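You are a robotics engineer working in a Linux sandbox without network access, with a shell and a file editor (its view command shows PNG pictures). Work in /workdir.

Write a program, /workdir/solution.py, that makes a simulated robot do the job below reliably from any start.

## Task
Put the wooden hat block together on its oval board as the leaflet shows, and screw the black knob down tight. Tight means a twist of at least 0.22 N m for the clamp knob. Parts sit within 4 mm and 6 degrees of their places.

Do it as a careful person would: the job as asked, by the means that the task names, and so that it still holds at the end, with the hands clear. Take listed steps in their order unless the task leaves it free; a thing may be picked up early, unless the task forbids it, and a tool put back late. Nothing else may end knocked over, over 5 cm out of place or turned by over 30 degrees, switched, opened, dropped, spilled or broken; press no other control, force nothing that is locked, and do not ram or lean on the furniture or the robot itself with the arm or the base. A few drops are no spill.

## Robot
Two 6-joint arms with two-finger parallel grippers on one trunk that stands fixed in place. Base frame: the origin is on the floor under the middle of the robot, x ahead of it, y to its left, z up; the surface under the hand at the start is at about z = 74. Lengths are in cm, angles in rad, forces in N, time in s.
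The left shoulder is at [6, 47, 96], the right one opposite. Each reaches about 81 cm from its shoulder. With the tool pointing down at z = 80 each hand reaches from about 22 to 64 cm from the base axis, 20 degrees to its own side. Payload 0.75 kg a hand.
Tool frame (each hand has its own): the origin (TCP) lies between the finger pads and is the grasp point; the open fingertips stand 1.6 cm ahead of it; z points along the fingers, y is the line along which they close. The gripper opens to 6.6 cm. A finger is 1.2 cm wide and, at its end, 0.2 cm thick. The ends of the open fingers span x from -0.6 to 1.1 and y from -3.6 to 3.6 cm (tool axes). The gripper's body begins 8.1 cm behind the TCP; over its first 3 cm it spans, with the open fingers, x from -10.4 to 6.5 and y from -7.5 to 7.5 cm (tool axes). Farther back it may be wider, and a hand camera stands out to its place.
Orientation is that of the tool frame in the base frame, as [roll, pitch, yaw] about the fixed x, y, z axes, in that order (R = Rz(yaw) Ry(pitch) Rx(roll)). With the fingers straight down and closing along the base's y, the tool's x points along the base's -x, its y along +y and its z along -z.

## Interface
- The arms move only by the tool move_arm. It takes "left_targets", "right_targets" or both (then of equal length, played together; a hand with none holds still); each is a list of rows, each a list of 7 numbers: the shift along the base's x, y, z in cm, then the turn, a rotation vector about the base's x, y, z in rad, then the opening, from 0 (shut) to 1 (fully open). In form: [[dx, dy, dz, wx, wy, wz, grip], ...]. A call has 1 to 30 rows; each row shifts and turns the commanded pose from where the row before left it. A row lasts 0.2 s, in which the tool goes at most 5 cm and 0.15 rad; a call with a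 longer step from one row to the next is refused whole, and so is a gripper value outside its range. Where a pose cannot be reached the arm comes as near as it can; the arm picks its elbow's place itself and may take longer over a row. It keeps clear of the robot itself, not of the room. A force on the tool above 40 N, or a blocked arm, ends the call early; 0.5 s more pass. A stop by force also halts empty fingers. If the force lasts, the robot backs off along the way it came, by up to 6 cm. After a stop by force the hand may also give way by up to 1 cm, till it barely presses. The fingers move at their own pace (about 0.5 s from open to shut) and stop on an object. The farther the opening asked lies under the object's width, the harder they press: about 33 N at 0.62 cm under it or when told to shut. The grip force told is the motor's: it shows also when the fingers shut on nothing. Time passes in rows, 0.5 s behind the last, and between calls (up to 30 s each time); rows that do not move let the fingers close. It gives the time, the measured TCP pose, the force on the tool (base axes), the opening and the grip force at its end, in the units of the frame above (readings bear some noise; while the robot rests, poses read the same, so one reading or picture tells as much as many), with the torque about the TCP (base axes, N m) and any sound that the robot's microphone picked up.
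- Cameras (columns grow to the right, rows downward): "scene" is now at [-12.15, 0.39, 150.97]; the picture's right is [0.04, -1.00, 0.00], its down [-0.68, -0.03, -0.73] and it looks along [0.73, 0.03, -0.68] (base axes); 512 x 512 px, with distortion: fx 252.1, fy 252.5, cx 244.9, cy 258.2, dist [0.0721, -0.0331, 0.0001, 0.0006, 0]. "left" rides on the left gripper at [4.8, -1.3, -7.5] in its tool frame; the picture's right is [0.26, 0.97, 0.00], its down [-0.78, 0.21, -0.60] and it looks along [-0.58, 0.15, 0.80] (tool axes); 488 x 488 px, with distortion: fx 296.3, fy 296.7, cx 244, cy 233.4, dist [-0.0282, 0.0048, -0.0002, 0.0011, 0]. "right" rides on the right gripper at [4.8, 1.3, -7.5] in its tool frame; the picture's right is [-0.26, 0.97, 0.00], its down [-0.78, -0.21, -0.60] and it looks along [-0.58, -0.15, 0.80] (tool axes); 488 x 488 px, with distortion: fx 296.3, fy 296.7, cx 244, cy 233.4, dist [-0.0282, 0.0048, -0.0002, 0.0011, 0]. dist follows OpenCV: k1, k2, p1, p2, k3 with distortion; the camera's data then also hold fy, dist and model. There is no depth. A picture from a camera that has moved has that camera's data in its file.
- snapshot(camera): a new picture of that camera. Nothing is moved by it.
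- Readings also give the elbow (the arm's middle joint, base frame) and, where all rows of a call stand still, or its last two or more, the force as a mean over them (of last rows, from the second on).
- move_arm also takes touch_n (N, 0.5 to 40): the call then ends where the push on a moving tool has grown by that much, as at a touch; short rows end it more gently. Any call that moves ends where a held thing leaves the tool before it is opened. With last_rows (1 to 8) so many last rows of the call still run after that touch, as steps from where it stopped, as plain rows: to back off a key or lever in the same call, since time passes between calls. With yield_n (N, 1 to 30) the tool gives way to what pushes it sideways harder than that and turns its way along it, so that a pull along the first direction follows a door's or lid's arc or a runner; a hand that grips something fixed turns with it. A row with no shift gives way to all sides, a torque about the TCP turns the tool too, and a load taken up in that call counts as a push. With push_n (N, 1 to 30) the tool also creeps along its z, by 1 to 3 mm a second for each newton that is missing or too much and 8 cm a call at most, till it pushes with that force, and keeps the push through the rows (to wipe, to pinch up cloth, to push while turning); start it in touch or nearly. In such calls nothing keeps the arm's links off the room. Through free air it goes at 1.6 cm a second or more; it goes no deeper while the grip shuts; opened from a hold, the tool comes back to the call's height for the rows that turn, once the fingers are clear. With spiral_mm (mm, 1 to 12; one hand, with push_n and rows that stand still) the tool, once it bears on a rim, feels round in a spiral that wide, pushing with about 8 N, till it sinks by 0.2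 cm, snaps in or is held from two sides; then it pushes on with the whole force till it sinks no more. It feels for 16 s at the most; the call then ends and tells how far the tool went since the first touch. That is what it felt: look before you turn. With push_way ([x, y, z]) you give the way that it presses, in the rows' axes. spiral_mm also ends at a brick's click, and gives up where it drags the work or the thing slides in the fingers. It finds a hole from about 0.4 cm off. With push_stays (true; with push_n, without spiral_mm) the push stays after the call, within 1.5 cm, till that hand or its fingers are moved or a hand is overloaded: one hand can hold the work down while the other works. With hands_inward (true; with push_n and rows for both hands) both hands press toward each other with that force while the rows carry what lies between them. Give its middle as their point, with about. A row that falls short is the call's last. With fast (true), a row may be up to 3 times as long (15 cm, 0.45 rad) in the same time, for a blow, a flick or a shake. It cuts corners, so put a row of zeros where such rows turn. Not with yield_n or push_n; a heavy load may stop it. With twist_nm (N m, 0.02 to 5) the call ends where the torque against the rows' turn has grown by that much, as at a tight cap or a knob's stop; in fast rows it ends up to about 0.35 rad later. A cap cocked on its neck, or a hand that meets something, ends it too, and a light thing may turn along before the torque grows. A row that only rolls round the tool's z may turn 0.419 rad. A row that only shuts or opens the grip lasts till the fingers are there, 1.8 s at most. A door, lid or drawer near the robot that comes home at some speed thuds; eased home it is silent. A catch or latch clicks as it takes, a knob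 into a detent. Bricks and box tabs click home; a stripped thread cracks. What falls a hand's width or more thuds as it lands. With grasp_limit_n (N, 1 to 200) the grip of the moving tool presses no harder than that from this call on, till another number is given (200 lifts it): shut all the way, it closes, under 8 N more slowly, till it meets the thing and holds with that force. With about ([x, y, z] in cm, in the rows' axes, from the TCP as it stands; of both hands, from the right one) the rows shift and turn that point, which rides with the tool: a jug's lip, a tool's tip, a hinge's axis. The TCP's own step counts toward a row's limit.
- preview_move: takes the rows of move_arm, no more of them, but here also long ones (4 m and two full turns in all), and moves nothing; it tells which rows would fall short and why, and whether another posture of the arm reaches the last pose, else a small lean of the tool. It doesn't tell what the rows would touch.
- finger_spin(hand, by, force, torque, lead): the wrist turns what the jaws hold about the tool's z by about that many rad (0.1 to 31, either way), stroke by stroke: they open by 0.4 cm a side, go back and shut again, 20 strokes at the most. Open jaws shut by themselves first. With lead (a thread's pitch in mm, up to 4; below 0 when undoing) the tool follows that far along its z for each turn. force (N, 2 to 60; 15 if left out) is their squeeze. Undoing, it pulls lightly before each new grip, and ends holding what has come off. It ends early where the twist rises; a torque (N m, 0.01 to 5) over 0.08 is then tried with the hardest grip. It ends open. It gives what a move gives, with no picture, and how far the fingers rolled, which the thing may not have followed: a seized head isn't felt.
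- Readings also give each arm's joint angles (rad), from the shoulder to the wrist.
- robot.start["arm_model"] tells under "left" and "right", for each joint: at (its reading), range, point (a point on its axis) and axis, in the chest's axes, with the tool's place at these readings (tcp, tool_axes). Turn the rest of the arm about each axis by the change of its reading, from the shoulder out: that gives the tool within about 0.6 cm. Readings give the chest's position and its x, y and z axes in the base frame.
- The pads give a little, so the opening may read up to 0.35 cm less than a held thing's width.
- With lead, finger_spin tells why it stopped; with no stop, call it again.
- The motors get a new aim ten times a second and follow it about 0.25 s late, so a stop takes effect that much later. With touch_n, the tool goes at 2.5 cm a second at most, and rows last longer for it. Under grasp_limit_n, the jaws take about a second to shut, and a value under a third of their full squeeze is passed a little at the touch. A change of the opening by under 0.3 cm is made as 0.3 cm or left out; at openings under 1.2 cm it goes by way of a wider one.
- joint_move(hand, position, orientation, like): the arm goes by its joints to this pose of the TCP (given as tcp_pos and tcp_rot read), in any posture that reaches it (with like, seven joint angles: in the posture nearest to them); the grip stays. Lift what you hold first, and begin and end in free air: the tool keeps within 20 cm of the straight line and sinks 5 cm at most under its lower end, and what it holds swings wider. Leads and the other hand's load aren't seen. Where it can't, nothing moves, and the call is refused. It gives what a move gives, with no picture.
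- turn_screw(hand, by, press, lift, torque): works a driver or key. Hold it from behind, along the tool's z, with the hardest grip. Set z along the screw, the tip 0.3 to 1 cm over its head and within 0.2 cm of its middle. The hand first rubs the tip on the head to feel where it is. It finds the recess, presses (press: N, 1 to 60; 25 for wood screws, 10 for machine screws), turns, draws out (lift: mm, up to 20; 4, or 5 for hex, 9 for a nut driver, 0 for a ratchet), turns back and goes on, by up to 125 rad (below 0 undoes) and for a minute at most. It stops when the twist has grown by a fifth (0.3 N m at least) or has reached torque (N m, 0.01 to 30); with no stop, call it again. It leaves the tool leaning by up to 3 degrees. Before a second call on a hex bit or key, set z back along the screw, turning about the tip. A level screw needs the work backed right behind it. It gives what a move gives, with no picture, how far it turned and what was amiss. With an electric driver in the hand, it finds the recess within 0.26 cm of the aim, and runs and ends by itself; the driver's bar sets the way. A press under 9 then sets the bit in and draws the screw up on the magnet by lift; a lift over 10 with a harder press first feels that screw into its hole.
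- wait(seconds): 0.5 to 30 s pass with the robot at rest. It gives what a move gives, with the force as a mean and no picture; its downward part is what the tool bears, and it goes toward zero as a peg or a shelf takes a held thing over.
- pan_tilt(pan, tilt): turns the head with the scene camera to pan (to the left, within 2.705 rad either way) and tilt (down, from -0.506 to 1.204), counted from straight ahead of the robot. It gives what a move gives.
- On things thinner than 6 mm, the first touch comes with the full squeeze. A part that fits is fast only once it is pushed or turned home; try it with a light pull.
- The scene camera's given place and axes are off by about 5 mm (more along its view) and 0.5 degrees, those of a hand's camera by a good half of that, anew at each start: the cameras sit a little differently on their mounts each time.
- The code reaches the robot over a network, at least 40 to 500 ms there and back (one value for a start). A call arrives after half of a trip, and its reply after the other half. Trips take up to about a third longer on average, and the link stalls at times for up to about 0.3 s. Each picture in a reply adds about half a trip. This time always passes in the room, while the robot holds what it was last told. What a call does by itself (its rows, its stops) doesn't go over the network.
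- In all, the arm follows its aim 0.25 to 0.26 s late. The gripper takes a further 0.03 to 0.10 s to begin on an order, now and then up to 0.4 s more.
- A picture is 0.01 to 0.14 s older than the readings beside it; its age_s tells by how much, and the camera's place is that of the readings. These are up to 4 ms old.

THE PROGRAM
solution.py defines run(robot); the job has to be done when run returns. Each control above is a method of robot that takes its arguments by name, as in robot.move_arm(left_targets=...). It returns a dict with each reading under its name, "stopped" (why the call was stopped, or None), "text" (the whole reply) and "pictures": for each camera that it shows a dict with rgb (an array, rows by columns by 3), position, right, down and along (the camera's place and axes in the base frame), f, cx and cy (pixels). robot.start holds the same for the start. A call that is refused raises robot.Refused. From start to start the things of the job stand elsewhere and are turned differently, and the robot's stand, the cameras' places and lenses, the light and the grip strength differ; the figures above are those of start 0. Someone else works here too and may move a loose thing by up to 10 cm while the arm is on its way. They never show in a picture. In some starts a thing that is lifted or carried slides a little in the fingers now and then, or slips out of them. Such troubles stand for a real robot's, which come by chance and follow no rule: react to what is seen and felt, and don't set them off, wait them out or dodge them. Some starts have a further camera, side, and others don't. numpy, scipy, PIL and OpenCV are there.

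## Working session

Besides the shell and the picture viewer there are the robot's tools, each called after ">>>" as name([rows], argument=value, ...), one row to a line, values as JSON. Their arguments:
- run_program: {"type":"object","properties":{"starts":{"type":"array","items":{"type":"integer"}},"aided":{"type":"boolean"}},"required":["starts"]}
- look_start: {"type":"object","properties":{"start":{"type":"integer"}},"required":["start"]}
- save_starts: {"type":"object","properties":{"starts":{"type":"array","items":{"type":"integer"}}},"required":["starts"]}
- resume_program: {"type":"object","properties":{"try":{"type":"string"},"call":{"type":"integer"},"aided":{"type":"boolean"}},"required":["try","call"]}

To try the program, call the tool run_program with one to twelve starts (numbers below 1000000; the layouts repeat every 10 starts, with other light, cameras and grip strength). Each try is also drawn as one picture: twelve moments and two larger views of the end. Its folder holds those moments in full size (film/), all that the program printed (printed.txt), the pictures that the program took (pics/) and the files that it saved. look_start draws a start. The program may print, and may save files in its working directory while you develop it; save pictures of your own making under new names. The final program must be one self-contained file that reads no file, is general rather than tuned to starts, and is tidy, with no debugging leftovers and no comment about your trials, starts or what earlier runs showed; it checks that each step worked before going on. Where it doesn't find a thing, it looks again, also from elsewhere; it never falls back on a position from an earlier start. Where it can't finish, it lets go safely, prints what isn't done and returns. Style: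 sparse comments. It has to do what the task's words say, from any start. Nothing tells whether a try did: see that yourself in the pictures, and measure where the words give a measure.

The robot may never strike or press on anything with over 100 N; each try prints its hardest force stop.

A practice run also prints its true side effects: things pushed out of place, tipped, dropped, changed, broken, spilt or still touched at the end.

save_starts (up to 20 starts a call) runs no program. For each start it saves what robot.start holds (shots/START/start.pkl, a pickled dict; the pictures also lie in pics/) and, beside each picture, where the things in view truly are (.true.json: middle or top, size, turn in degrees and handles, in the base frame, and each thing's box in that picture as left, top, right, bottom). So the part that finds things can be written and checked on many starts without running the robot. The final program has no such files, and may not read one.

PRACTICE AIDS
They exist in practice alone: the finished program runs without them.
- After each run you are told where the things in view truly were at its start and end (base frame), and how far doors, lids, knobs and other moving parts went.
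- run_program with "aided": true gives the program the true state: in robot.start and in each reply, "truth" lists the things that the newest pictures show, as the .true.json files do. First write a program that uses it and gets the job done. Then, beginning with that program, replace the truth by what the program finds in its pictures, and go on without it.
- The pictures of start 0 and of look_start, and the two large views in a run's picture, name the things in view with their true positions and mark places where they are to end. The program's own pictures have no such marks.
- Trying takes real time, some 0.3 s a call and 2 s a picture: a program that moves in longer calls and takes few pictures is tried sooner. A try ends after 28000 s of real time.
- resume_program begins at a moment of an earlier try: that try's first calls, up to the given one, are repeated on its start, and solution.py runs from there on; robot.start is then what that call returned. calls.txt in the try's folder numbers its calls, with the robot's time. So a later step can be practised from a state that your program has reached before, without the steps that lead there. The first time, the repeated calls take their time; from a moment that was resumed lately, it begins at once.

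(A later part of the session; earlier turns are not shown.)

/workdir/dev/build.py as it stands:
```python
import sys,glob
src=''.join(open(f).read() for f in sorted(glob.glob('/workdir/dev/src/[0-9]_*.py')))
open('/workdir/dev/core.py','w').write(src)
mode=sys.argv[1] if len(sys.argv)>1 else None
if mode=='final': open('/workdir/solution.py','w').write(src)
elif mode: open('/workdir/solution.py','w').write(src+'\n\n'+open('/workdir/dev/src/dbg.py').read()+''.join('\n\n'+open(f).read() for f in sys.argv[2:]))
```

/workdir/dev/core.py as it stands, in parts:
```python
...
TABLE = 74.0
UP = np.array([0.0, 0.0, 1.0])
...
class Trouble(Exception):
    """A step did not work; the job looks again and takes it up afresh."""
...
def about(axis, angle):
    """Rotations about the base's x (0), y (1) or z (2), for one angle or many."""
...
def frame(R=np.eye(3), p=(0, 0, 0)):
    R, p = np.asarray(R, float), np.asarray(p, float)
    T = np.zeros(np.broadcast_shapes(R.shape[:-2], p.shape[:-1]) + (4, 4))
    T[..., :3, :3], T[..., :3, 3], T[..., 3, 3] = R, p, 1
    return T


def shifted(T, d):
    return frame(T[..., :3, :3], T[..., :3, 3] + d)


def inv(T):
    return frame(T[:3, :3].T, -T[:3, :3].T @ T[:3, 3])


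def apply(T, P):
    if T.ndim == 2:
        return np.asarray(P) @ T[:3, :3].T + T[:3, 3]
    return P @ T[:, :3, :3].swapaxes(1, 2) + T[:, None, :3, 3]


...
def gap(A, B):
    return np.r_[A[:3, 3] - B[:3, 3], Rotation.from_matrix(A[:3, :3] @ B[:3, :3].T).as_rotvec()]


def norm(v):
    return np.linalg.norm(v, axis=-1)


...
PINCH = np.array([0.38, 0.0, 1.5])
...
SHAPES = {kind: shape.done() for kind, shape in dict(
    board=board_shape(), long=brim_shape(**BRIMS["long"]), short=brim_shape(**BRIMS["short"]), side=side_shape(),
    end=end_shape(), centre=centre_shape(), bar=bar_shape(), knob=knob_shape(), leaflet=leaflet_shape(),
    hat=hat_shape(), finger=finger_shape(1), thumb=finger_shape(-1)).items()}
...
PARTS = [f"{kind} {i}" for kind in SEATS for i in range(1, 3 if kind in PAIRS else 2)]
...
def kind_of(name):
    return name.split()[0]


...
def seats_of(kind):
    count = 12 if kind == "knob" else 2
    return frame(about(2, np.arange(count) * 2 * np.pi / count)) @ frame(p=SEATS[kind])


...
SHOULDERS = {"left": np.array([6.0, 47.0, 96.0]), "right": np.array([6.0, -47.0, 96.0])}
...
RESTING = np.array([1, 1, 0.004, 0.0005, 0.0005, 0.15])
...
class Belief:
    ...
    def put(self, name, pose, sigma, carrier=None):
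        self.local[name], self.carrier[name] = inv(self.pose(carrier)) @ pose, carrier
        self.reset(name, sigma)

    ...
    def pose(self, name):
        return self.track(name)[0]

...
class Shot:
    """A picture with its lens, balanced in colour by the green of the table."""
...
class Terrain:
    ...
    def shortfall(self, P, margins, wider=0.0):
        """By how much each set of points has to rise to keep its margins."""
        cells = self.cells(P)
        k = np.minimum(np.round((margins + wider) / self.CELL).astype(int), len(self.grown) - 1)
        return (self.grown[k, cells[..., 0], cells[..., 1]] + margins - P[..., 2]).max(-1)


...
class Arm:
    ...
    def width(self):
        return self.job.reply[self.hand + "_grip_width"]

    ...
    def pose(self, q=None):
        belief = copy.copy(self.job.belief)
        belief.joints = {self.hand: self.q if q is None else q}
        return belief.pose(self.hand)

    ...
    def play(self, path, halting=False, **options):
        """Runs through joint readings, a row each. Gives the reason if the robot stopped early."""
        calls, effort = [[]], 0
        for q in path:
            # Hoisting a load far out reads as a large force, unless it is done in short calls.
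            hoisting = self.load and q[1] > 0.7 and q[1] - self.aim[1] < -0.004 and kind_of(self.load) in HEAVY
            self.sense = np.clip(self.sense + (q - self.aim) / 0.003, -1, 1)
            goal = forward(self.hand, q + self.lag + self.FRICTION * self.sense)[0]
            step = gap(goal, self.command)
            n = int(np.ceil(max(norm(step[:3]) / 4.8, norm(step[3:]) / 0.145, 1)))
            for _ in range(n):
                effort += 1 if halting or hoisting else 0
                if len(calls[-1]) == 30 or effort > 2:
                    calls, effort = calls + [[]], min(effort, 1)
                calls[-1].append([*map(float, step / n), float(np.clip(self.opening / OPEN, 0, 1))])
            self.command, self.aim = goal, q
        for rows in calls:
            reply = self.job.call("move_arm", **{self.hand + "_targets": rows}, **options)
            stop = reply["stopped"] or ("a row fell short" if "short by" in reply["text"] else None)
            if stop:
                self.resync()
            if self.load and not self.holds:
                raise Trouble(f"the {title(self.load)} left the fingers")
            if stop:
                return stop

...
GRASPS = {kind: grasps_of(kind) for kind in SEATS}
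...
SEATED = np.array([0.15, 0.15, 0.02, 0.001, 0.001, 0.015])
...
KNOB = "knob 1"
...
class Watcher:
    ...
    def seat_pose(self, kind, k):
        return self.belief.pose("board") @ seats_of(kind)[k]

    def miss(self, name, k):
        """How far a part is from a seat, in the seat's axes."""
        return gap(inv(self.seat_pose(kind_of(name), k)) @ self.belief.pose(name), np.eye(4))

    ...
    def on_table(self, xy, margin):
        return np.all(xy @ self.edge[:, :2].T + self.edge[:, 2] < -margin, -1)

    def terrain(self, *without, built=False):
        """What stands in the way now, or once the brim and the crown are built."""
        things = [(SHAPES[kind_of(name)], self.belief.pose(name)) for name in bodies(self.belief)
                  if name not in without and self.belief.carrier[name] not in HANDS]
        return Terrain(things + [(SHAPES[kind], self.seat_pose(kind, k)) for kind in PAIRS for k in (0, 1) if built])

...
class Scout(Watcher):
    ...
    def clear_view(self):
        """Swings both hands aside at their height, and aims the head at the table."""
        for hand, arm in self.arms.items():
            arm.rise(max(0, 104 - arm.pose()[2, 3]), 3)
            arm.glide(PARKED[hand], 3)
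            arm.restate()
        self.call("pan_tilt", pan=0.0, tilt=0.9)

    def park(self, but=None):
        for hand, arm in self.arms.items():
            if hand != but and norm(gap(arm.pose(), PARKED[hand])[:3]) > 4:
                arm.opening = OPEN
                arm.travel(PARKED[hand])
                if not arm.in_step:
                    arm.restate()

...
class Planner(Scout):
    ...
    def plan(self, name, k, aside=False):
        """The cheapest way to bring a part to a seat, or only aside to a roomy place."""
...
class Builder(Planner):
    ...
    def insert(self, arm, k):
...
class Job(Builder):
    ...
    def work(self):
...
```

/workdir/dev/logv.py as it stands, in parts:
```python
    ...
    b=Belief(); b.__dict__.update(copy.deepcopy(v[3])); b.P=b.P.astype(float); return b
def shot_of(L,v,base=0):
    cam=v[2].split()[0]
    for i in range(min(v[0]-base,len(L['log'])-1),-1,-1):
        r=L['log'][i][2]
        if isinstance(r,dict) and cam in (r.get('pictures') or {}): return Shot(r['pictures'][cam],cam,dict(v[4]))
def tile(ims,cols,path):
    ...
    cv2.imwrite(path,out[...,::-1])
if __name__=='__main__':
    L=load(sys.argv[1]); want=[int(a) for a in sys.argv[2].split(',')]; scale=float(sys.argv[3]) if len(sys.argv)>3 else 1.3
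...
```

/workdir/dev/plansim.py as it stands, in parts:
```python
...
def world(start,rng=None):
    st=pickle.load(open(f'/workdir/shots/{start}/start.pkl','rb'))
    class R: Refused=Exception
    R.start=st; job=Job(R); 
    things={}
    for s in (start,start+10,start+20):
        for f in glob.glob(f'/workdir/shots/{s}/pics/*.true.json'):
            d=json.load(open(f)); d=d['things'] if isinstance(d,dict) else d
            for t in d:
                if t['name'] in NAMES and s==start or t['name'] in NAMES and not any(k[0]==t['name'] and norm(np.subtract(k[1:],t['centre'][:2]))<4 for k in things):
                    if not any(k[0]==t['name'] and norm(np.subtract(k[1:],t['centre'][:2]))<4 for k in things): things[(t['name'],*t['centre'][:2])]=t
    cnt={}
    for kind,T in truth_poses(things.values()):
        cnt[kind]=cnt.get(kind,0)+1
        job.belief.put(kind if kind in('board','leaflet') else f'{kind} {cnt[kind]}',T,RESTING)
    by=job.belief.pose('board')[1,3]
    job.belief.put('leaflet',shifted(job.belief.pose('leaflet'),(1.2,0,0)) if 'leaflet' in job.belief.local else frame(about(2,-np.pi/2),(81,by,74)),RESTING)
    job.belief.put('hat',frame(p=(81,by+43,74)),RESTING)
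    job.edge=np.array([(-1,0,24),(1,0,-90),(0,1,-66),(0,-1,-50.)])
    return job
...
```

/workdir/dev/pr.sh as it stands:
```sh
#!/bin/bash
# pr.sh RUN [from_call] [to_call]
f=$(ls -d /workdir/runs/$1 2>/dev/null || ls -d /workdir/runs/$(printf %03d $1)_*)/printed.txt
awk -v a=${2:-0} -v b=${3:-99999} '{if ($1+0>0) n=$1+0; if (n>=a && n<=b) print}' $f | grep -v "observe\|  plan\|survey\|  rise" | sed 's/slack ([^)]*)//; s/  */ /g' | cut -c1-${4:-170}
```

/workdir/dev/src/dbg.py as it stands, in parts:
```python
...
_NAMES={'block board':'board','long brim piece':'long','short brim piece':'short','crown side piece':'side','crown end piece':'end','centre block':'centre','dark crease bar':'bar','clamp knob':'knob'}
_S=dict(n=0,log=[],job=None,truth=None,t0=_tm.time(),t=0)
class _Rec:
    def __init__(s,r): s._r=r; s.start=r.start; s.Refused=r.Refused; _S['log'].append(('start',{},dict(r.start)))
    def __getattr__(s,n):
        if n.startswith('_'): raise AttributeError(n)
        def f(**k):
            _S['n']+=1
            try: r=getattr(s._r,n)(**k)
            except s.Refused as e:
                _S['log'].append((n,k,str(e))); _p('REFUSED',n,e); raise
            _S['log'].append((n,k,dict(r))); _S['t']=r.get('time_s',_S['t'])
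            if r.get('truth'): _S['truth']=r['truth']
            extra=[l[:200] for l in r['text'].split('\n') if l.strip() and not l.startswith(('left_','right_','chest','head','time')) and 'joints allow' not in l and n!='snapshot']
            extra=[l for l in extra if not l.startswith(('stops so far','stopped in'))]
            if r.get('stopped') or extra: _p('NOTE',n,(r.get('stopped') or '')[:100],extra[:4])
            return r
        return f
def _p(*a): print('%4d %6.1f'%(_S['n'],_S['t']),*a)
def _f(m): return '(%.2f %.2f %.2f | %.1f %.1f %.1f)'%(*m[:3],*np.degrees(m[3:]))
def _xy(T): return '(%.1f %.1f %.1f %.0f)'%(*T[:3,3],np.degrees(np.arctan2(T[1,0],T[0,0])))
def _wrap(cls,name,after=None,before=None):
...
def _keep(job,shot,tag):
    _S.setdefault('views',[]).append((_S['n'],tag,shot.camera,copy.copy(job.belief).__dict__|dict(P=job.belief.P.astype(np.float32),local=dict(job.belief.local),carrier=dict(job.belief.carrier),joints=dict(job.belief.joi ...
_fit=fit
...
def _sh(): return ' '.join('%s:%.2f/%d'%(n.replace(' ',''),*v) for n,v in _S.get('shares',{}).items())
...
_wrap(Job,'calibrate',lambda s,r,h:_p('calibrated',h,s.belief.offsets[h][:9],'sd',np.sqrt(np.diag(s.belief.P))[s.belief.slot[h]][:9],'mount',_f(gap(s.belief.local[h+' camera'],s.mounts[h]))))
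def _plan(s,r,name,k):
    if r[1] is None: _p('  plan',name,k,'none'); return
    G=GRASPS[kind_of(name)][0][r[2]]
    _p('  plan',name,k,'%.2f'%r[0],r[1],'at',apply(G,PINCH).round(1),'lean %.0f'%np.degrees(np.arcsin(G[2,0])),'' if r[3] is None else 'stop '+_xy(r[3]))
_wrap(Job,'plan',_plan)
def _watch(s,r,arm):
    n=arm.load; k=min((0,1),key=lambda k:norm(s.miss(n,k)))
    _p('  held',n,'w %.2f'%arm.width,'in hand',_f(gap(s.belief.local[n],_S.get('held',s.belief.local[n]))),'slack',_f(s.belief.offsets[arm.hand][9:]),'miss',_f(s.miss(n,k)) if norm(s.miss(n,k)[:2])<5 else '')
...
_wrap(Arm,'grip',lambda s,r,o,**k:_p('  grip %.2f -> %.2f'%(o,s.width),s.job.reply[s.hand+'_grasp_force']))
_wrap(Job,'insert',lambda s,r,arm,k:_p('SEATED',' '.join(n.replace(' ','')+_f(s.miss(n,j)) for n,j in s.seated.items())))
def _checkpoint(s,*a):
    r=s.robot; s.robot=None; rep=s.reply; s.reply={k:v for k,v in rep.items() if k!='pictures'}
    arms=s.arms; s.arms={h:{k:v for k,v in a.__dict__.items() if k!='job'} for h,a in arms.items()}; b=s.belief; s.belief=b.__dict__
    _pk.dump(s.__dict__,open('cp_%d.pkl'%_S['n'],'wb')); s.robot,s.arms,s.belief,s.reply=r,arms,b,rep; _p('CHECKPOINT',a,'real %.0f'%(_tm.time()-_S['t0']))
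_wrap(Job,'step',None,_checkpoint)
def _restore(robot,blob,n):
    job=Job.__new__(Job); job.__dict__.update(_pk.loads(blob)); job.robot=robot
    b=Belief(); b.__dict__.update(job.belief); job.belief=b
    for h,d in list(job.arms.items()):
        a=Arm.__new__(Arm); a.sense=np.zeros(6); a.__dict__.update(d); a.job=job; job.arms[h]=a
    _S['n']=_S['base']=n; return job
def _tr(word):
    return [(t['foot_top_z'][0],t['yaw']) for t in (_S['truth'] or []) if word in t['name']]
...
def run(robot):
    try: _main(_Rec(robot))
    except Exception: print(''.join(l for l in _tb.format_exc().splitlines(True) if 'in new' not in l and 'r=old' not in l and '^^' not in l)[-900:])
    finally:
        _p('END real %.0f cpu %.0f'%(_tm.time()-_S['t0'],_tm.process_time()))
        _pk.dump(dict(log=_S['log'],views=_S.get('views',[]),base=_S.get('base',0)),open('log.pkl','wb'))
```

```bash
            cost[square] = own[square] + rate(self.belief, terrain, hand, self.seat_pose(kind, k) @ G[square],
                                              widths[square] + 0.7, ENTRY[kind] + 3, LET_GO[kind])
        return costs

    def by_stop(self, name, k, takes, gives, terrain, margin=2.5, held=None):
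        """The best plan that stands a part on the table in one grasp, to go on to its seat in another."""
        kind, here = kind_of(name), self.belief.pose(name)[:3, 3]
        G, spots = GRASPS[kind][0], grid((26, -70), (70, 70), 3.0)
        stops = frame(about(2, np.arange(12) * np.pi / 6)[:, None], level(spots, TABLE)).reshape(-1, 4, 4)
        skin = apply(stops, SHAPES[kind].skin[::3]) * (1, 1, 0) + TABLE * UP
        clear = terrain.shortfall(skin, np.zeros(skin.shape[1]), margin) < 0.1
        stops = stops[self.on_table(skin[..., :2], 3).all(1) & clear]
        if not (takes and gives and len(stops)):
            return Plan()
        down = np.array([way.cost + rate(self.belief, terrain, way.hand, stops @ (G[way.grasp] if held is None else held),
                                         OPEN if held is None else 0, 6, 0 if held is None else 1) for way in takes])
        up = np.array([way.cost + rate(self.belief, terrain, way.hand, stops @ G[way.grasp], OPEN, 6) for way in gives])
        detour = norm(stops[:, :3, 3] - here) + norm(stops[:, :3, 3] - self.seat_pose(kind, k)[:3, 3])
        total = down.min(0) + up.min(0).clip(max=np.inf if held is None else 20) + 0.02 * detour + 3
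        j = total.argmin()
        return takes[down[:, j].argmin()]._replace(cost=total[j], stop=stops[j])

    def plan(self, name, k, aside=False):
        """The cheapest way to bring a part to a seat, or only aside to a roomy place."""
        terrain = self.terrain(name)
        takes, gives = self.takes(name, terrain), self.gives(kind_of(name), k, terrain)
        if aside:
            return self.by_stop(name, k, shortlist(takes), shortlist(gives), self.terrain(built=True), 4)
        side, i = np.unravel_index(np.argmin(takes + gives), takes.shape)
        plans = [Plan((takes + gives)[side, i], HANDS[side], i)]
        if plans[0].cost > takes.min() + gives.min() + 5:
            plans.append(self.by_stop(name, k, shortlist(takes), shortlist(gives), terrain))
        return min(plans, key=lambda plan: plan.cost)

    def can_move(self, name):
        return np.isfinite(self.plan(name, self.free_seats(kind_of(name))[0], aside=True).cost)

    def choose(self, kind):
        """The part to go on with, its seat, and whether it only has to go aside for now."""
        loose = self.loose()
        if kind in ("side", "end"):
            later = self.terrain(*loose, built=True)
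            for name in loose:
                hemmed = list(SEATS).index(kind_of(name)) > list(SEATS).index(kind) and np.isinf(self.takes(name, later)).all()
                if hemmed and self.can_move(name):
                    return name, 0, True
        names = [name for name in loose if kind_of(name) == kind]
        costs = {(name, k): self.plan(name, k).cost for name in names for k in self.free_seats(kind)}

        def with_partner(pair):
            others = [min(cost, 50) for (name, k), cost in costs.items() if name != pair[0] and k != pair[1]]
            return costs[pair] + 1.001 * min(others, default=0)

        if np.isfinite(min(costs.values())):
            return *min(costs, key=with_partner), False
        for name, other in itertools.product(names, loose):
            blocked = np.isinf(self.takes(name, self.terrain(name))).all()
            if blocked and np.isfinite(self.takes(name, self.terrain(name, other))).any() and self.can_move(other):
                return other, 0, True
        raise Trouble(f"no {TITLES[kind]} is within reach")


# ---------------------------------------------------------------- handling the parts

# The crown's outer pieces are pressed out against the brim, to leave room for those within.
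OUTWARD = dict(side=(0, -0.95, 0, 0, 0, 0), end=(0.55, 0, 0, 0, 0, 0))
# Where a fingertip pushes down a part that hangs between the others.
PUSH_AT = dict(end=((-0.6, 0, 8.4),), centre=((2.7, 0, 8.4), (-2.7, 0, 8.4)))


class Builder(Planner):
    """Takes parts up, puts them down and seats them."""

    def stand_off(self, hand, T):
        """A clear pose behind a grasp, from which the camera sees the place between the fingers."""
        poses = np.array([shifted(T @ frame(p=(x, 0, -back)), up * UP) for x, back, up in
                          ((3, 9, 0), (2, 7, 1), (0, 8, 1), (0, 5, 3), (0, 2, 5), (0, 0, 6))])
        good = np.isfinite(strain(self.belief.solve(hand, poses), 0.5))
        good &= headroom(self.terrain(), hand, poses, OPEN, 1) < -0.7
        return poses[good.argmax() if good.any() else -1]

    def approach(self, name, k, aside):
        """Brings a hand just over its grasp, going by pictures. Gives the plan, and how far over it is."""
        (G, widths), seen_from = GRASPS[kind_of(name)][:2], None
        for _ in range(6):
            plan = self.plan(name, k, aside)
            if not np.isfinite(plan.cost):
                raise Trouble(f"the {title(name)} is out of reach")
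            arm, before = self.work_with(plan.hand), self.belief.pose(name)
            T = before @ G[plan.grasp]
            if seen_from != plan.hand:
                arm.opening = OPEN
                arm.travel(self.stand_off(plan.hand, T))
                self.inspect(self.look(plan.hand), name)
                seen_from = plan.hand if norm(gap(before, self.belief.pose(name))[:3]) < 2.5 else None
                continue
            arm.opening = min(OPEN, widths[plan.grasp] + 1.6)
            above = headroom(self.terrain(), plan.hand, T[None], widths[plan.grasp] - 2)[0].clip(1, 4) + 0.9
            arm.travel(shifted(T, (above + 0.6) * UP))
            arm.settle(shifted(T, above * UP), 0.2, 1)
            if name in self.observe(self.look(plan.hand), [name])[0]:
                return plan, above
            seen_from = None
        raise Trouble(f"the {title(name)} does not keep still")

    def pick(self, name, plan, above):
        arm, (G, width) = self.arms[plan.hand], (field[plan.grasp] for field in GRASPS[kind_of(name)][:2])
        T, opening = self.belief.pose(name) @ G, arm.opening
        if norm(gap(T, arm.pose())[:2]) > 0.2:
            arm.settle(shifted(T, above * UP), 0.2)
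        arm.glide(T, 0.6)
        if norm(gap(T, arm.pose())[:3]) > 0.7:
            raise Trouble(f"the fingers met something at the {title(name)}")
        arm.grip(0)
        if abs(arm.width + 0.15 - width) > 0.6:
            arm.grip(opening)
            raise Trouble(f"the grasp of the {title(name)} failed")
        arm.load, arm.span = name, width
        off = gap(inv(arm.pose()) @ self.belief.pose(name) @ G, np.eye(4)) * (1, 0, 1, 0, 1, 0)
        self.belief.put(name, arm.pose() @ nudge(np.eye(4), off) @ inv(G), FREE, arm.hand)
        arm.rise(2.5, 1.0)
        self.watch(arm)
        return arm

    def tool_for(self, arm, pose, above=0.0):
        return shifted(pose, above * UP) @ inv(self.belief.local[arm.load])

    def let_go(self, arm, pose, sigma, carrier=None):
        name, arm.load = arm.load, None
        self.belief.put(name, pose, sigma, carrier)
        wide = min(OPEN, arm.span + 1.5)
        arm.grip(wide if headroom(self.terrain(), arm.hand, arm.pose()[None], wide)[0] < 0.2 else arm.span + 0.8)
        arm.rise(4.5, 1.0)

    def set_down(self, arm, pose):
        arm.travel(self.tool_for(arm, pose, 2.0))
        with contextlib.suppress(Trouble):
            self.watch(arm)
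        arm.settle(self.tool_for(arm, pose, 1.0), 0.3, 2)
        arm.glide(self.tool_for(arm, pose, -0.2), 0.5)
        self.let_go(arm, pose, RESTING * 0.5)

    def opening_for(self, kind, k):
        """Where a part goes in, against its seat: clear of the brim and midway between the crown's sides."""
        offset = np.array([-0.25 * (kind == "end"), 0.5 * (kind == "side"), 0, 0, 0, 0])
        if kind in ("end", "centre", "bar"):
            back = inv(self.seat_pose(kind, k))
            faces = [apply(back @ self.belief.pose(name), [(-5, 2.684, 5), (5, 2.684, 5)]) for name in ("side 1", "side 2")]
            slope, middle = np.mean([np.polyfit(face[:, 0], face[:, 1], 1) for face in faces], 0)
            offset[[1, 5]] = middle if kind == "end" else 0, slope
        return offset

    def aim_for(self, arm, k, above, aside):
        kind = kind_of(arm.load)
        return self.tool_for(arm, self.seat_pose(kind, k) @ nudge(np.eye(4), self.opening_for(kind, k) + aside), above)

    def line_up(self, arm, k, above, aside):
        """Holds the load exactly over its seat, going by pictures."""
        for _ in range(3):
            arm.settle(self.aim_for(arm, k, above, aside), 0.1)
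            if not self.watch(arm):
                raise Trouble("the board is not where it was")
            miss = self.miss(arm.load, k) - self.opening_for(kind_of(arm.load), k) - aside
            if norm(miss[:2]) + 6 * abs(miss[5]) < 0.14 and abs(miss[2] - above) < 0.4:
                break

    def enter(self, arm, k, aside, cant):
        """Starts the load into its seat: straight, or canted with one edge first to part the crown's sides."""
        entry = ENTRY[kind_of(arm.load)]
        ways = [(1.1, -0.45, 1), (-0.45, -0.45, 1), (-0.8, 0.35, 1), (-1.8, 0.1, 0)] if cant else [(1.1, 0, 0), (-1.2, 0, 0)]
        ways = [(entry + z, aside + cant * np.array([0, y, 0, -0.14 * roll, 0, 0])) for z, y, roll in ways]
        self.line_up(arm, k, *ways[0])
        arm.glide([self.aim_for(arm, k, *way) for way in ways[1:]], 0.35)
        self.watch(arm)
        return self.miss(arm.load, k)[2] < entry - 0.6

    def lower(self, arm, k, aside):
        """Lets the load down in stages, as far as the fingers can go along. Gives whether it went."""
        name, terrain = arm.load, self.terrain(arm.load)
        home = aside + np.array(OUTWARD.get(kind_of(name), [0] * 6))
        low, lower = (headroom(terrain, arm.hand, self.aim_for(arm, k, 0, way)[None], arm.span + gape)[0]
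                      for way, gape in ((aside, 0), (home, 0.7)))
        low, top = max(low, 0.5), self.miss(name, k)[2]
        for height in np.linspace(top, low, int(np.ceil(max(top - low - 0.3, 0) / 2.5)) + 1)[1:]:
            arm.glide(self.aim_for(arm, k, height, aside), 0.7)
            if self.miss(name, k)[2] > height + 1.1:
                return False
        if low < 1.5:
            arm.glide([self.aim_for(arm, k, above, home) for above in (low, lower if lower > 0.3 else -0.3)], 0.4)
        self.watch(arm)
        return self.miss(name, k)[2] < max(low, lower) + (0.8 if kind_of(name) in PUSH_AT else 0)

    def insert(self, arm, k):
        name, kind = arm.load, kind_of(arm.load)
        arm.travel(self.aim_for(arm, k, ENTRY[kind] + 2.0, 0))
        if not self.watch(arm):
            raise Trouble("the board is not where it was")
        attempts = [(0, 0, 0), (0, 0, 0), (1, 0, 0), (-1, 0, 0), (0, 1, 0), (0, -1, 0)]
        if kind == "end":
            attempts = [(0, 0, 0), (0, 0, 0), (0, 0, 1), (0, 0, -1), (0, 0, 0)]
        for x, y, cant in attempts:
            aside = np.array([0.12 * x, 0.12 * y, 0, 0, 0, 0])
            if self.enter(arm, k, aside, cant) and (name == KNOB or self.lower(arm, k, aside)):
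                break
            arm.rise(max(1.0, ENTRY[kind] + 1.5 - self.miss(name, k)[2]), 0.8)
            self.watch(arm)
        else:
            raise Trouble(f"the {title(name)} does not go in")
        self.seated[name] = k
        self.let_go(arm, self.seat_pose(kind, k) @ nudge(np.eye(4), self.miss(name, k) * FLAT), SEATED, "board")
        shot = self.look(arm.hand)
        self.observe(shot, ["board", *(other for other in self.seated if other != name)])
        if not (self.gauge(shot, name, k) and self.in_place(name)):
            self.audit(name)

    def push_down(self, name):
        """Pushes a hanging part home with the shut fingers."""
        kind, k, terrain = kind_of(name), self.seated[name], self.terrain()
        azimuth, lean = np.reshape(np.meshgrid(np.arange(24) * np.pi / 12, np.linspace(-0.5, 0.5, 7)), (2, -1))
        R, height = about(2, azimuth) @ DOWN @ about(1, lean), self.miss(name, k)[2]
        T = np.vstack([frame(R, at - R @ PINCH) for at in apply(self.seat_pose(kind, k), PUSH_AT[kind])])
        costs = np.array([rate(self.belief, terrain, hand, shifted(T, (height + 0.6) * UP), 0, 2) for hand in HANDS])
        if np.isfinite(costs).any():
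            side, i = np.unravel_index(costs.argmin(), costs.shape)
            arm = self.work_with(HANDS[side])
            arm.opening = 0
            arm.travel(shifted(T[i], (height + 2) * UP))
            arm.settle(shifted(T[i], (height + 1) * UP), 0.3, 2)
            arm.glide(shifted(T[i], -0.7 * UP), 0.4)
            arm.rise(height + 3)

    def audit(self, suspect=None):
        """Checks the parts on the board, from a second side before one counts as out of place, and mends faults."""
        doubtful, missing = set(self.seated), None
        for shot in self.overviews():
            amiss = self.observe(shot, ["board", *self.seated])[1] | {suspect}
            missing = {name for name in doubtful & amiss if not self.gauge(shot, name, self.seated[name])}
            doubtful = {name for name in doubtful if name in missing or not self.in_place(name)}
            if not doubtful:
                break
        if missing is None:
            raise Trouble("the hands' cameras do not see the board")
        self.checked, self.faults = True, doubtful
        for name in sorted(doubtful):
            self.mended[name] += 1
            if self.mended[name] > 3 or self.twist:
                continue
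            if name in missing:
                self.lose(name)
                self.dropped.add(name)
            elif kind_of(name) in PUSH_AT and self.miss(name, self.seated[name])[2] > 0.3 and self.mended[name] < 3:
                self.push_down(name)
                return self.audit(name)
            elif np.isfinite(self.plan(name, self.seated[name]).cost):
                del self.seated[name]

    def step(self, kind):
        """Moves one part: to its seat if possible, else to a better place on the table."""
        if all(kind_of(name) != kind for name in self.loose()):
            return self.hunt(next(name for name in self.lost() if kind_of(name) == kind))
        name, k, aside = self.choose(kind)
        plan, above = self.approach(name, k, aside)
        arm = self.pick(name, plan, above)
        if plan.stop is None:
            self.insert(arm, k)
        else:
            self.set_down(arm, plan.stop)


# ---------------------------------------------------------------- the job

TURN_STEP, KNOB_GAPE = 0.135, 5.6
# Readings of the twist include the wrist's friction: what counts as resisting, as tight, and as surely tight.
FIRM, TIGHT, VERY_TIGHT = 0.18, 0.26, 0.34


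class Job(Builder):
    """Builds in the leaflet's order, screws the knob down, and recovers from what goes wrong."""

    def __init__(self, robot):
        super().__init__(robot)
        self.calibrated, self.faults, self.mended, self.twist = set(), set(), collections.Counter(), 0.0

    def stroke(self):
        """The hand and the longest clockwise run of grips on the knob, in the frame of its seat."""
        seat, terrain, best = self.seat_pose("knob", 0), self.terrain(KNOB), (-np.inf, None, None)
        for hand, lean in itertools.product(HANDS, np.radians(np.arange(-30, 31, 3))):
            R = about(2, -TURN_STEP * np.arange(96)) @ DOWN @ about(1, lean)
            grips = frame(R, 0.65 * UP - R @ PINCH)
            q = self.belief.solve(hand, shifted(seat @ grips, UP))
            good = (strain(q) < 1.0) & (headroom(terrain, hand, shifted(seat @ grips, 0.4 * UP), KNOB_GAPE) < 0)
            cuts = np.nonzero(~good[1:] | ~good[:-1] | (np.abs(np.diff(q, axis=0)).max(1) > 0.3))[0] + 1
            run = max(np.split(np.arange(96), cuts), key=len)[:41]
            merit = np.log(len(run)) - 1.5 * abs(lean) - 0.5 * strain(q[run]).mean()
            if len(run) > 5 and merit > best[0]:
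                best = merit, hand, grips[run]
        if best[1] is None:
            raise Trouble("no hand can turn the knob")
        return best[1:]

    def knob_height(self, hand):
        shot = self.look(hand)
        self.belief.loosen(KNOB, (0, 0, 0.08, 0, 0, 0))
        self.belief.loosen("board", RESTING * 0.1)
        if KNOB not in self.observe(shot, ["board", *self.seated])[0] or not self.in_place(KNOB):
            raise Trouble("the knob is not on the rod")
        return max(0, self.miss(KNOB, 0)[2])

    def turn(self, arm, path, rows):
        """Turns the gripped knob along a path till it resists. Gives how many rows it went, and the twists felt."""
        twists = []
        for done in range(1, len(path), rows):
            stop = arm.play(path[done:done + rows])
            twists.append(-self.reading(arm.hand)[:3, 2] @ self.reply[arm.hand + "_moment"])
            astray = norm(gap(arm.pose(), arm.pose(arm.aim))[:2]) > 0.5
            if stop or astray or twists[-1] > VERY_TIGHT or sum(twist > FIRM for twist in twists[-3:]) > 1:
                break
        return done + rows, twists

    def tighten(self):
        """Screws the knob down stroke by stroke, till it resists in one fresh grip after another."""
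        hand, grips = self.stroke()
        arm, peaks = self.work_with(hand), []

        def poses(height):
            return shifted(self.seat_pose("knob", 0) @ grips, height * UP)

        arm.opening = KNOB_GAPE
        arm.travel(poses(3.2)[0])
        for _ in range(int(70 / (len(grips) * TURN_STEP)) + 12):
            height = self.knob_height(hand)
            if height < 0.4 and (sum(peak > VERY_TIGHT for peak in peaks) >= 3 or len(peaks) >= 8):
                self.twist, self.checked = max(peaks), False
                return
            arm.settle(poses(height + 1.7)[0], 0.25, 2)
            arm.glide(poses(height)[0], 0.7)
            arm.grip(0)
            if abs(arm.width - 3.5) > 0.4:
                arm.grip(KNOB_GAPE)
                raise Trouble("the grasp of the knob failed")
            done, twists = self.turn(arm, arm.solve(poses(height - 0.1)), 3)
            peaks = peaks + [max(twists)] if max(twists[:3]) > FIRM else []
            arm.grip(KNOB_GAPE)
            arm.rise(2.5)
            arm.play(arm.solve(poses(height + 2.5)[done - 1::-1]))
        raise Trouble("the knob does not come tight")

    def put_aside(self, arm):
        """Stands the load on a free part of the table."""
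        name, kind, terrain = arm.load, kind_of(arm.load), self.terrain(arm.load)
        k, held = self.free_seats(kind)[0], inv(self.belief.local[name])
        gives = shortlist(self.gives(kind, k, terrain)) or shortlist([GRASPS[kind][2]] * 2)
        plan = self.by_stop(name, k, [Plan(0, arm.hand)], gives, terrain, held=held)
        if not np.isfinite(plan.cost):
            raise Trouble(f"there is no room to put the {title(name)} down")
        self.set_down(arm, plan.stop)

    def recover(self):
        """Lifts the hands out of the work and empties them."""
        for arm in self.arms.values():
            name = arm.load
            if name and not arm.holds:
                arm.load = None
                k = min(self.free_seats(kind_of(name)), key=lambda k: norm(self.miss(name, k)))
                if norm(self.miss(name, k)[:2]) < 1.5:
                    self.belief.put(name, self.seat_pose(kind_of(name), k), SEATED, "board")
                    self.seated[name], self.suspect = k, name
                else:
                    self.lose(name)
                    self.dropped.add(name)
            if "board" in self.belief.local:
                need = arm.need(self.terrain(arm.load), arm.pose()[None])[0]
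                if need > 0:
                    arm.rise(min(need, 15), 1.0)
            if arm.load:
                self.put_aside(arm)

    def advance(self):
        """Does the next thing that is needed. Gives whether all is done."""
        if "board" not in self.belief.local:
            self.clear_view()
        self.survey()
        kind = next((kind_of(name) for name in PARTS if name not in self.seated), None)
        if len(self.calibrated) < 2:
            for hand in HANDS:
                if hand not in self.calibrated:
                    self.calibrate(hand)
                    self.calibrated.add(hand)
            self.checked = True
        elif not self.checked:
            self.audit(self.suspect)
            self.suspect = None
        elif kind:
            self.step(kind)
            self.checked &= kind != "bar"
        elif not self.twist:
            self.tighten()
        else:
            return True

    def give_up(self):
        """Lets a load down onto what is under it, and draws the hands back."""
        for arm in self.arms.values():
            with contextlib.suppress(Trouble, self.robot.Refused):
                if arm.load:
                    skin = apply(self.belief.pose(arm.load), SHAPES[kind_of(arm.load)].skin)
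                    drop = self.terrain(arm.load).shortfall(skin, np.zeros(len(skin))).clip(max=0)
                    arm.glide(shifted(arm.pose(), drop * UP), 0.5)
                    self.let_go(arm, self.belief.pose(arm.load), FREE)
        with contextlib.suppress(Trouble, self.robot.Refused):
            self.park()

    def work(self):
        idle, most, shaken = 0, 0, False
        while idle < 20:
            try:
                if shaken:
                    self.recover()
                shaken = False
                if self.advance():
                    break
            except (Trouble, self.robot.Refused) as trouble:
                print(f"Taking it up afresh: {trouble}.")
                shaken, self.checked = True, False
            idle, most = 0 if len(self.seated) > most else idle + 1, max(most, len(self.seated))
        else:
            self.give_up()
        self.report()

    def report(self):
        open_points = [f"a {title(name)} is not in its place" for name in PARTS
                       if name not in self.seated or name in self.faults]
        if self.twist < TIGHT:
            open_points.append("the knob is not known to be tight")
        print("Not done: " + "; ".join(open_points) + "." if open_points
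              else f"The hat block is together, and the knob resisted {self.twist:.2f} N m.")


def run(robot):
    Job(robot).work()
EOF
python - <<'EOF'
def sub(path, old, new):
    s=open(path).read(); assert s.count(old)==1,(path,old,s.count(old)); open(path,'w').write(s.replace(old,new))
B='/workdir/dev/src/1_base.py'; M='/workdir/dev/src/3_motion.py'; J='/workdir/dev/src/4_job.py'
sub(B,"import contextlib\nimport copy\n","import collections\nimport contextlib\nimport copy\nimport itertools\n")
sub(B,"DOWN = about(1, np.pi)\n",'''DOWN, OPEN = about(1, np.pi), 6.6
PARKED = {hand: frame(about(2, 0.2 * side) @ DOWN, (27, 56 * side, 108)) for hand, side in zip(HANDS, (1, -1))}
''')
s=open(M).read()
s=s.replace("self.opening, self.lag, self.sense = 6.6,","self.opening, self.lag, self.sense = OPEN,").replace("self.opening / 6.6","self.opening / OPEN").replace("np.minimum(openings, 6.6)","np.minimum(openings, OPEN)")
s=s.replace('"""The cost of each tool pose and of the way up from it, and how high it has to stay to be clear."""','"""The cost of each tool pose and of the way up from it; the hand may stay higher by let_go to be clear."""').replace("+ 0.5 * above, above","+ 0.5 * above")
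open(M,'w').write(s)
sub(J,'''        self.calibrated, self.faults, self.mended, self.twist = set(), set(), collections.Counter(), 0.0
''','''        self.calibrated, self.faults, self.mended = set(), set(), collections.Counter()
        self.suspect, self.twist = None, 0.0
''')
sub(J,'''        poses = [frame(about(2, turn) @ believed[:3, :3], pose[:3, 3]) for turn in grid([-doubt], [doubt], 0.08)[:, 0]
                 for pose in self.candidates(shot, "board", 1, believed[:3, 3], 6)[:1]]
''','''        poses = [frame(about(2, turn) @ believed[:3, :3], pose[:3, 3])
                 for pose in self.candidates(shot, "board", 1, believed[:3, 3], 6)
                 for turn in grid([-doubt], [doubt], 0.08)[:, 0]]
''')
EOF
python dev/build.py; python -c "
import sys; sys.path.insert(0,'dev'); import core
for k in ('board','side','end','centre','long','knob'): print(k,[T[2,3].round(2) for T in core.rests(k,True)])"; cat dev/dtools.py | head -50
```

```text
board [np.float64(74.2)]
side [np.float64(74.0), np.float64(76.68), np.float64(76.54)]
end [np.float64(74.0), np.float64(76.68), np.float64(76.71), np.float64(76.4), np.float64(76.4)]
centre [np.float64(74.0), np.float64(76.4), np.float64(77.8)]
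long [np.float64(74.0)]
knob [np.float64(74.0)]
import sys; sys.path.insert(0,'/workdir/dev')
import pickle,time,glob,json
from core import *
from sheet import sheet, snaps
np.set_printoptions(precision=3,suppress=True,linewidth=200)
NAMES={'block board':'board','long brim piece':'long','short brim piece':'short','crown side piece':'side','crown end piece':'end','centre block':'centre','dark crease bar':'bar','clamp knob':'knob','leaflet':'leaflet'}
def truth_poses(things): return [(NAMES[t['name']],frame(about(2,np.radians(t['yaw'])),[t['centre'][0],t['centre'][1],t['foot_top_z'][0]])) for t in things if t['name'] in NAMES]
def overlay(belief,shot,names=None,scale=2,gamma=.8,crop=None):
    im=cv2.resize((255*(shot.image.clip(0,255)/255.)**gamma).astype(np.uint8),None,fx=scale,fy=scale,interpolation=cv2.INTER_CUBIC)
    back=inv(belief.pose(shot.camera)); poses={n:back@belief.pose(n) for n in bodies(belief)}
    for n in names or poses:
        c=contour(shot,SHAPES[kind_of(n)],poses[n],[(SHAPES[kind_of(o)],p,-.03) for o,p in poses.items() if o!=n])
        for p in c['uv']:
            q=((p+.5)*scale-.5)*16; cv2.circle(im,(int(q[0]),int(q[1])),int(5*scale+3),(0,255,255),-1,cv2.LINE_AA,4)
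    if crop: im=im[int(crop[1]*scale):int(crop[3]*scale),int(crop[0]*scale):int(crop[2]*scale)]
    return im
```

```bash
cd /workdir; python - <<'EOF'
def sub(path, old, new):
    s=open(path).read(); assert s.count(old)==1,(path,old,s.count(old)); open(path,'w').write(s.replace(old,new))
D='dev/src/dbg.py'
sub(D,"def _p(*a): print('%4d %6.1f'%(_S['n'],_S['t']),*a)","""_LOG=open('log.txt','w') if __name__!='core' else None
def _p(*a): print('%4d %6.1f'%(_S['n'],_S['t']),*a,file=_LOG,flush=True)
def _P(*a): _p(*a); print(_S['n'],*a)""")
s=open(D).read()
a=s.index("def _plan("); b=s.index("def _watch(")
s=s[:a]+'''def _appr(s,r,name,k,aside):
    r=r[0]; G=GRASPS[kind_of(name)][0][r[2]]
    _p('PICK',name,k,'aside' if aside else '','%.2f'%r[0],r[1],'at',apply(G,PINCH).round(1),'lean %.0f'%np.degrees(np.arcsin(G[2,0])),_xy(s.belief.pose(name)),'' if r[3] is None else 'stop '+_xy(r[3]))
_wrap(Job,'approach',_appr)
def _tmiss(s,name,k):
    tr=_S['truth'] or []; P=lambda t:frame(about(2,np.radians(t['yaw'])),[*t['centre'][:2],t['foot_top_z'][0]])
    b=[t for t in tr if t['name']=='block board']; ps=[t for t in tr if _NAMES.get(t['name'])==kind_of(name)]
    if not b or not ps: return 'T?'
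    B=frame(P(b[0])[:3,:3],[*b[0]['centre'][:2],74.2])
    if (B[:3,0]@s.belief.pose('board')[:3,0])<0: B=B@frame(about(2,np.pi))
    ms=[(gap(inv(B@seats_of(kind_of(name))[k])@P(t),np.eye(4)),t) for t in ps]; m,t=min(ms,key=lambda m:norm(m[0][:3]))
    if kind_of(name) in('centre','bar'): m[5]=(m[5]+np.pi/2)%np.pi-np.pi/2
    return 'T(%.2f %.2f %.2f | tilt %s yaw %.0f)'%(*m[:3],t.get('tilt'),np.degrees(m[5]))
_wrap(Job,'gauge',lambda s,r,shot,name,k,*a:(_keep(s,shot,'gauge'),_p('GAUGE',name,r,_f(s.miss(name,k)) if name in s.belief.local else '',_tmiss(s,name,k),_sh())))
_wrap(Job,'gather',lambda s,r,shot,*a:_keep(s,shot,'gather'))
_wrap(Job,'audit',lambda s,r,*a:_p('AUDIT',a,s.faults,' '.join(n.replace(' ','')+_f(s.miss(n,j)) for n,j in s.seated.items())))
_wrap(Job,'hunt',None,lambda s,n:_P('HUNT',n))
_wrap(Job,'push_down',None,lambda s,n:_P('PUSH',n))
_wrap(Job,'find_board',lambda s,r,shot:_p('FOUND BOARD',_xy(s.belief.pose('board'))))
_wrap(Job,'stroke',lambda s,r:_p('STROKE',r[0],len(r[1]),'lean %.0f'%np.degrees(np.arccos(-r[1][0,2,2]))))
_wrap(Job,'knob_height',lambda s,r,h:_p('KNOB est %.2f'%r,_tr('knob'),_tr('bar'),_f(s.miss(KNOB,0))))
_wrap(Job,'turn',lambda s,r,arm,*a:_p('TURN',r[0],np.round(r[1],2),'w',arm.width,s.reply[arm.hand+'_grasp_force'],_f(gap(arm.pose(),arm.pose(arm.aim)))))
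_Trouble_init=Trouble.__init__
def _ti(s,*a):
    _Trouble_init(s,*a); j=_S.get('job')
    _p('TROUBLE',a,[f.name for f in _tb.extract_stack() if f.name not in('new','_ti')][-7:],[(arm.load,_xy(j.belief.pose(arm.load)),arm.width) for arm in j.arms.values() if arm.load] if j else '')
Trouble.__init__=_ti
'''+s[b:]
s=s.replace("_wrap(Job,'insert',lambda s,r,arm,k:_p('SEATED',' '.join(n.replace(' ','')+_f(s.miss(n,j)) for n,j in s.seated.items())))\n","")
s=s.replace("def _checkpoint(s,*a):\n","def _checkpoint(s,*a):\n    _S['job']=s\n").replace("_wrap(Job,'step',None,_checkpoint)","_wrap(Job,'advance',None,_checkpoint)")
s=s.replace("    _S['n']=_S['base']=n; return job","    _S['n']=_S['base']=n; _S['job']=job; return job")
s=s.replace("_p('END real","_P('END t %.0f'%_S['t'],'real")
s=s.replace("_S['log'].append((n,k,dict(r)));","_S['log'].append((n,k,_slim(r)));").replace("class _Rec:","""def _slim(r):
    r=dict(r)
    if r.get('pictures'): r['pictures']={c:{**p,'rgb':cv2.imencode('.jpg',np.asarray(p['rgb'],np.uint8),[1,98,cv2.IMWRITE_JPEG_SAMPLING_FACTOR,cv2.IMWRITE_JPEG_SAMPLING_FACTOR_444])[1]} for c,p in r['pictures'].items()}
    return r
class _Rec:""")
s=s.replace("P=job.belief.P.astype(np.float32),","P=job.belief.P.astype(np.float32),slot=dict(job.belief.slot),")
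open(D,'w').write(s)
sub('dev/logv.py',"return Shot(r['pictures'][cam],cam,dict(v[4]))","return Shot(unpack(r['pictures'][cam]),cam,dict(v[4]))")
sub('dev/logv.py',"def shot_of(","def unpack(p): return p if np.ndim(p['rgb'])==3 else {**p,'rgb':cv2.imdecode(p['rgb'],1)}\ndef shot_of(")
sub('dev/pr.sh','/printed.txt','/log.txt')
sub('dev/plansim.py',"        job.belief.put(kind if kind in('board','leaflet') else f'{kind} {cnt[kind]}',T,RESTING)","        if kind=='board': T[2,3]=74.2\n        job.belief.put(kind if kind in('board','leaflet') else f'{kind} {cnt[kind]}',T,RESTING)")
EOF
cat > dev/mock.py <<'EOF'
import sys; sys.path.insert(0,'/workdir/dev')
from plansim import *
import core, traceback
def mock(job):
    job.rows=0; job.looks=0; job.out=[]
    def call(control,**k):
        for h,arm in job.arms.items():
            if h+'_targets' in k:
                job.rows+=len(k[h+'_targets'])+2.5; job.belief.joints[h]=arm.aim.copy()
                w=arm.opening if arm.opening>0 else job.want
                job.reply[h+'_grip_width']=w
        job.reply.update(stopped=None,text=''); return job.reply
    job.reply=dict(job.reply); job.call=call
    def look(c): job.looks+=1; return 1
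    job.look=look; job.observe=lambda shot,names,*a:(set(names),set()); job.inspect=lambda *a:None
    job.watch=lambda arm:(look(0),True)[1]; job.survey=lambda *a:(look(0),job.park()); job.calibrate=lambda h:None
    def gauge(shot,name,k,*a):
        job.belief.put(name,job.seat_pose(kind_of(name),k),SEATED,'board'); return True
    job.gauge=gauge
    P=job.pick
    def pick(name,plan,above):
        job.want=GRASPS[kind_of(name)][1][plan.grasp]-.1
        if plan.stop is not None: job.out.append('%s(%.0f %.0f)>(%.0f %.0f)'%(name,*job.belief.pose(name)[:2,3],*plan.stop[:2,3]))
        return P(name,plan,above)
    job.pick=pick
    def turn(arm,path,rows):
        arm.play(path[1:]); job.out.append('%s/%d'%(arm.hand[0],len(path))) if not getattr(job,'t0',0) else 0; job.t0=1; return len(path),[.5]
    job.turn=turn
    def ti(s,*a):
        job.out.append('!%s %s'%(a[0],[f.name for f in traceback.extract_stack()][-5:-1]))
    Trouble.__init__=ti
def perturb(job,a):
    rng=np.random.default_rng(int(a))
    for n in PARTS:
        for _ in range(20):
            T=job.belief.pose(n); T=shifted(frame(about(2,rng.normal(0,.4))@T[:3,:3],T[:3,3]),np.r_[rng.uniform(-5,5,2),0])
            sk=apply(T,SHAPES[kind_of(n)].skin)
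            if job.terrain(n).shortfall(sk*(1,1,0)+TABLE*UP,np.zeros(len(sk)),1)<.1 and job.on_table(sk[:,:2],1).all() and min(norm(T[:2,3]-s[:2]) for s in SHOULDERS.values())<74:
                job.belief.put(n,T,RESTING); break
if __name__=='__main__':
  core.print=lambda *a:None
  for a in sys.argv[1:]:
    start=int(a)%10; job=world(start); mock(job); t=time.time()
    if int(a)>=100: perturb(job,a)
    job.clear_view(); job.work()
    print(a,'robot %.0fs'%(job.rows*.2),'looks',job.looks,'cpu %.0fs'%(time.time()-t),'OK' if job.twist else 'FAIL',list(dict.fromkeys(job.out)),flush=True)
EOF
python dev/build.py; export OMP_NUM_THREADS=1 OPENBLAS_NUM_THREADS=1; (python dev/mock.py 0 1 2 3 4 > /tmp/m1.txt 2>&1 &) ; python dev/mock.py 5 6 7 8 9; sleep 5; cat /tmp/m1.txt
```

```text
5 robot 679s looks 129 cpu 28s OK ['end 2(69 6)>(32 -7)', 'side 1(65 53)>(61 49)', 'side 2(60 -19)>(52 -19)', 'centre 1(61 -36)>(35 -10)', 'l/18']
6 robot 525s looks 109 cpu 12s OK ['l/41']
7 robot 597s looks 119 cpu 17s OK ['short 1(40 25)>(35 13)', 'side 2(68 -31)>(55 -28)', 'r/17']
8 robot 624s looks 119 cpu 22s OK ['short 2(51 -8)>(35 -4)', 'centre 1(45 -28)>(32 -4)', 'l/41']
9 robot 643s looks 129 cpu 29s OK ['long 2(36 -21)>(35 -10)', 'side 2(68 -27)>(38 -10)', 'end 2(65 -5)>(35 1)', 'centre 1(49 -9)>(35 -1)', 'l/41']
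0 robot 705s looks 129 cpu 27s OK ['short 2(41 -19)>(38 -10)', 'side 2(52 -21)>(41 -10)', 'end 2(62 -12)>(32 -4)', 'centre 1(41 -42)>(32 -4)', 'l/41']
1 robot 542s looks 114 cpu 23s OK ['end 1(64 10)>(44 22)', 'r/17']
2 robot 597s looks 114 cpu 19s OK ['end 2(71 -26)>(58 -19)', 'l/41']
3 robot 628s looks 124 cpu 27s OK ['side 1(63 35)>(61 40)', 'end 1(70 21)>(44 25)', 'centre 1(54 -43)>(32 -10)', 'l/17']
```

```bash
cd /workdir; tail -1 /tmp/m1.txt; python dev/build.py dbg; python -c "import ast;ast.parse(open('solution.py').read())"
```

```text
4 robot 534s looks 114 cpu 24s OK ['end 1(58 19)>(52 19)', 'r/17']
```

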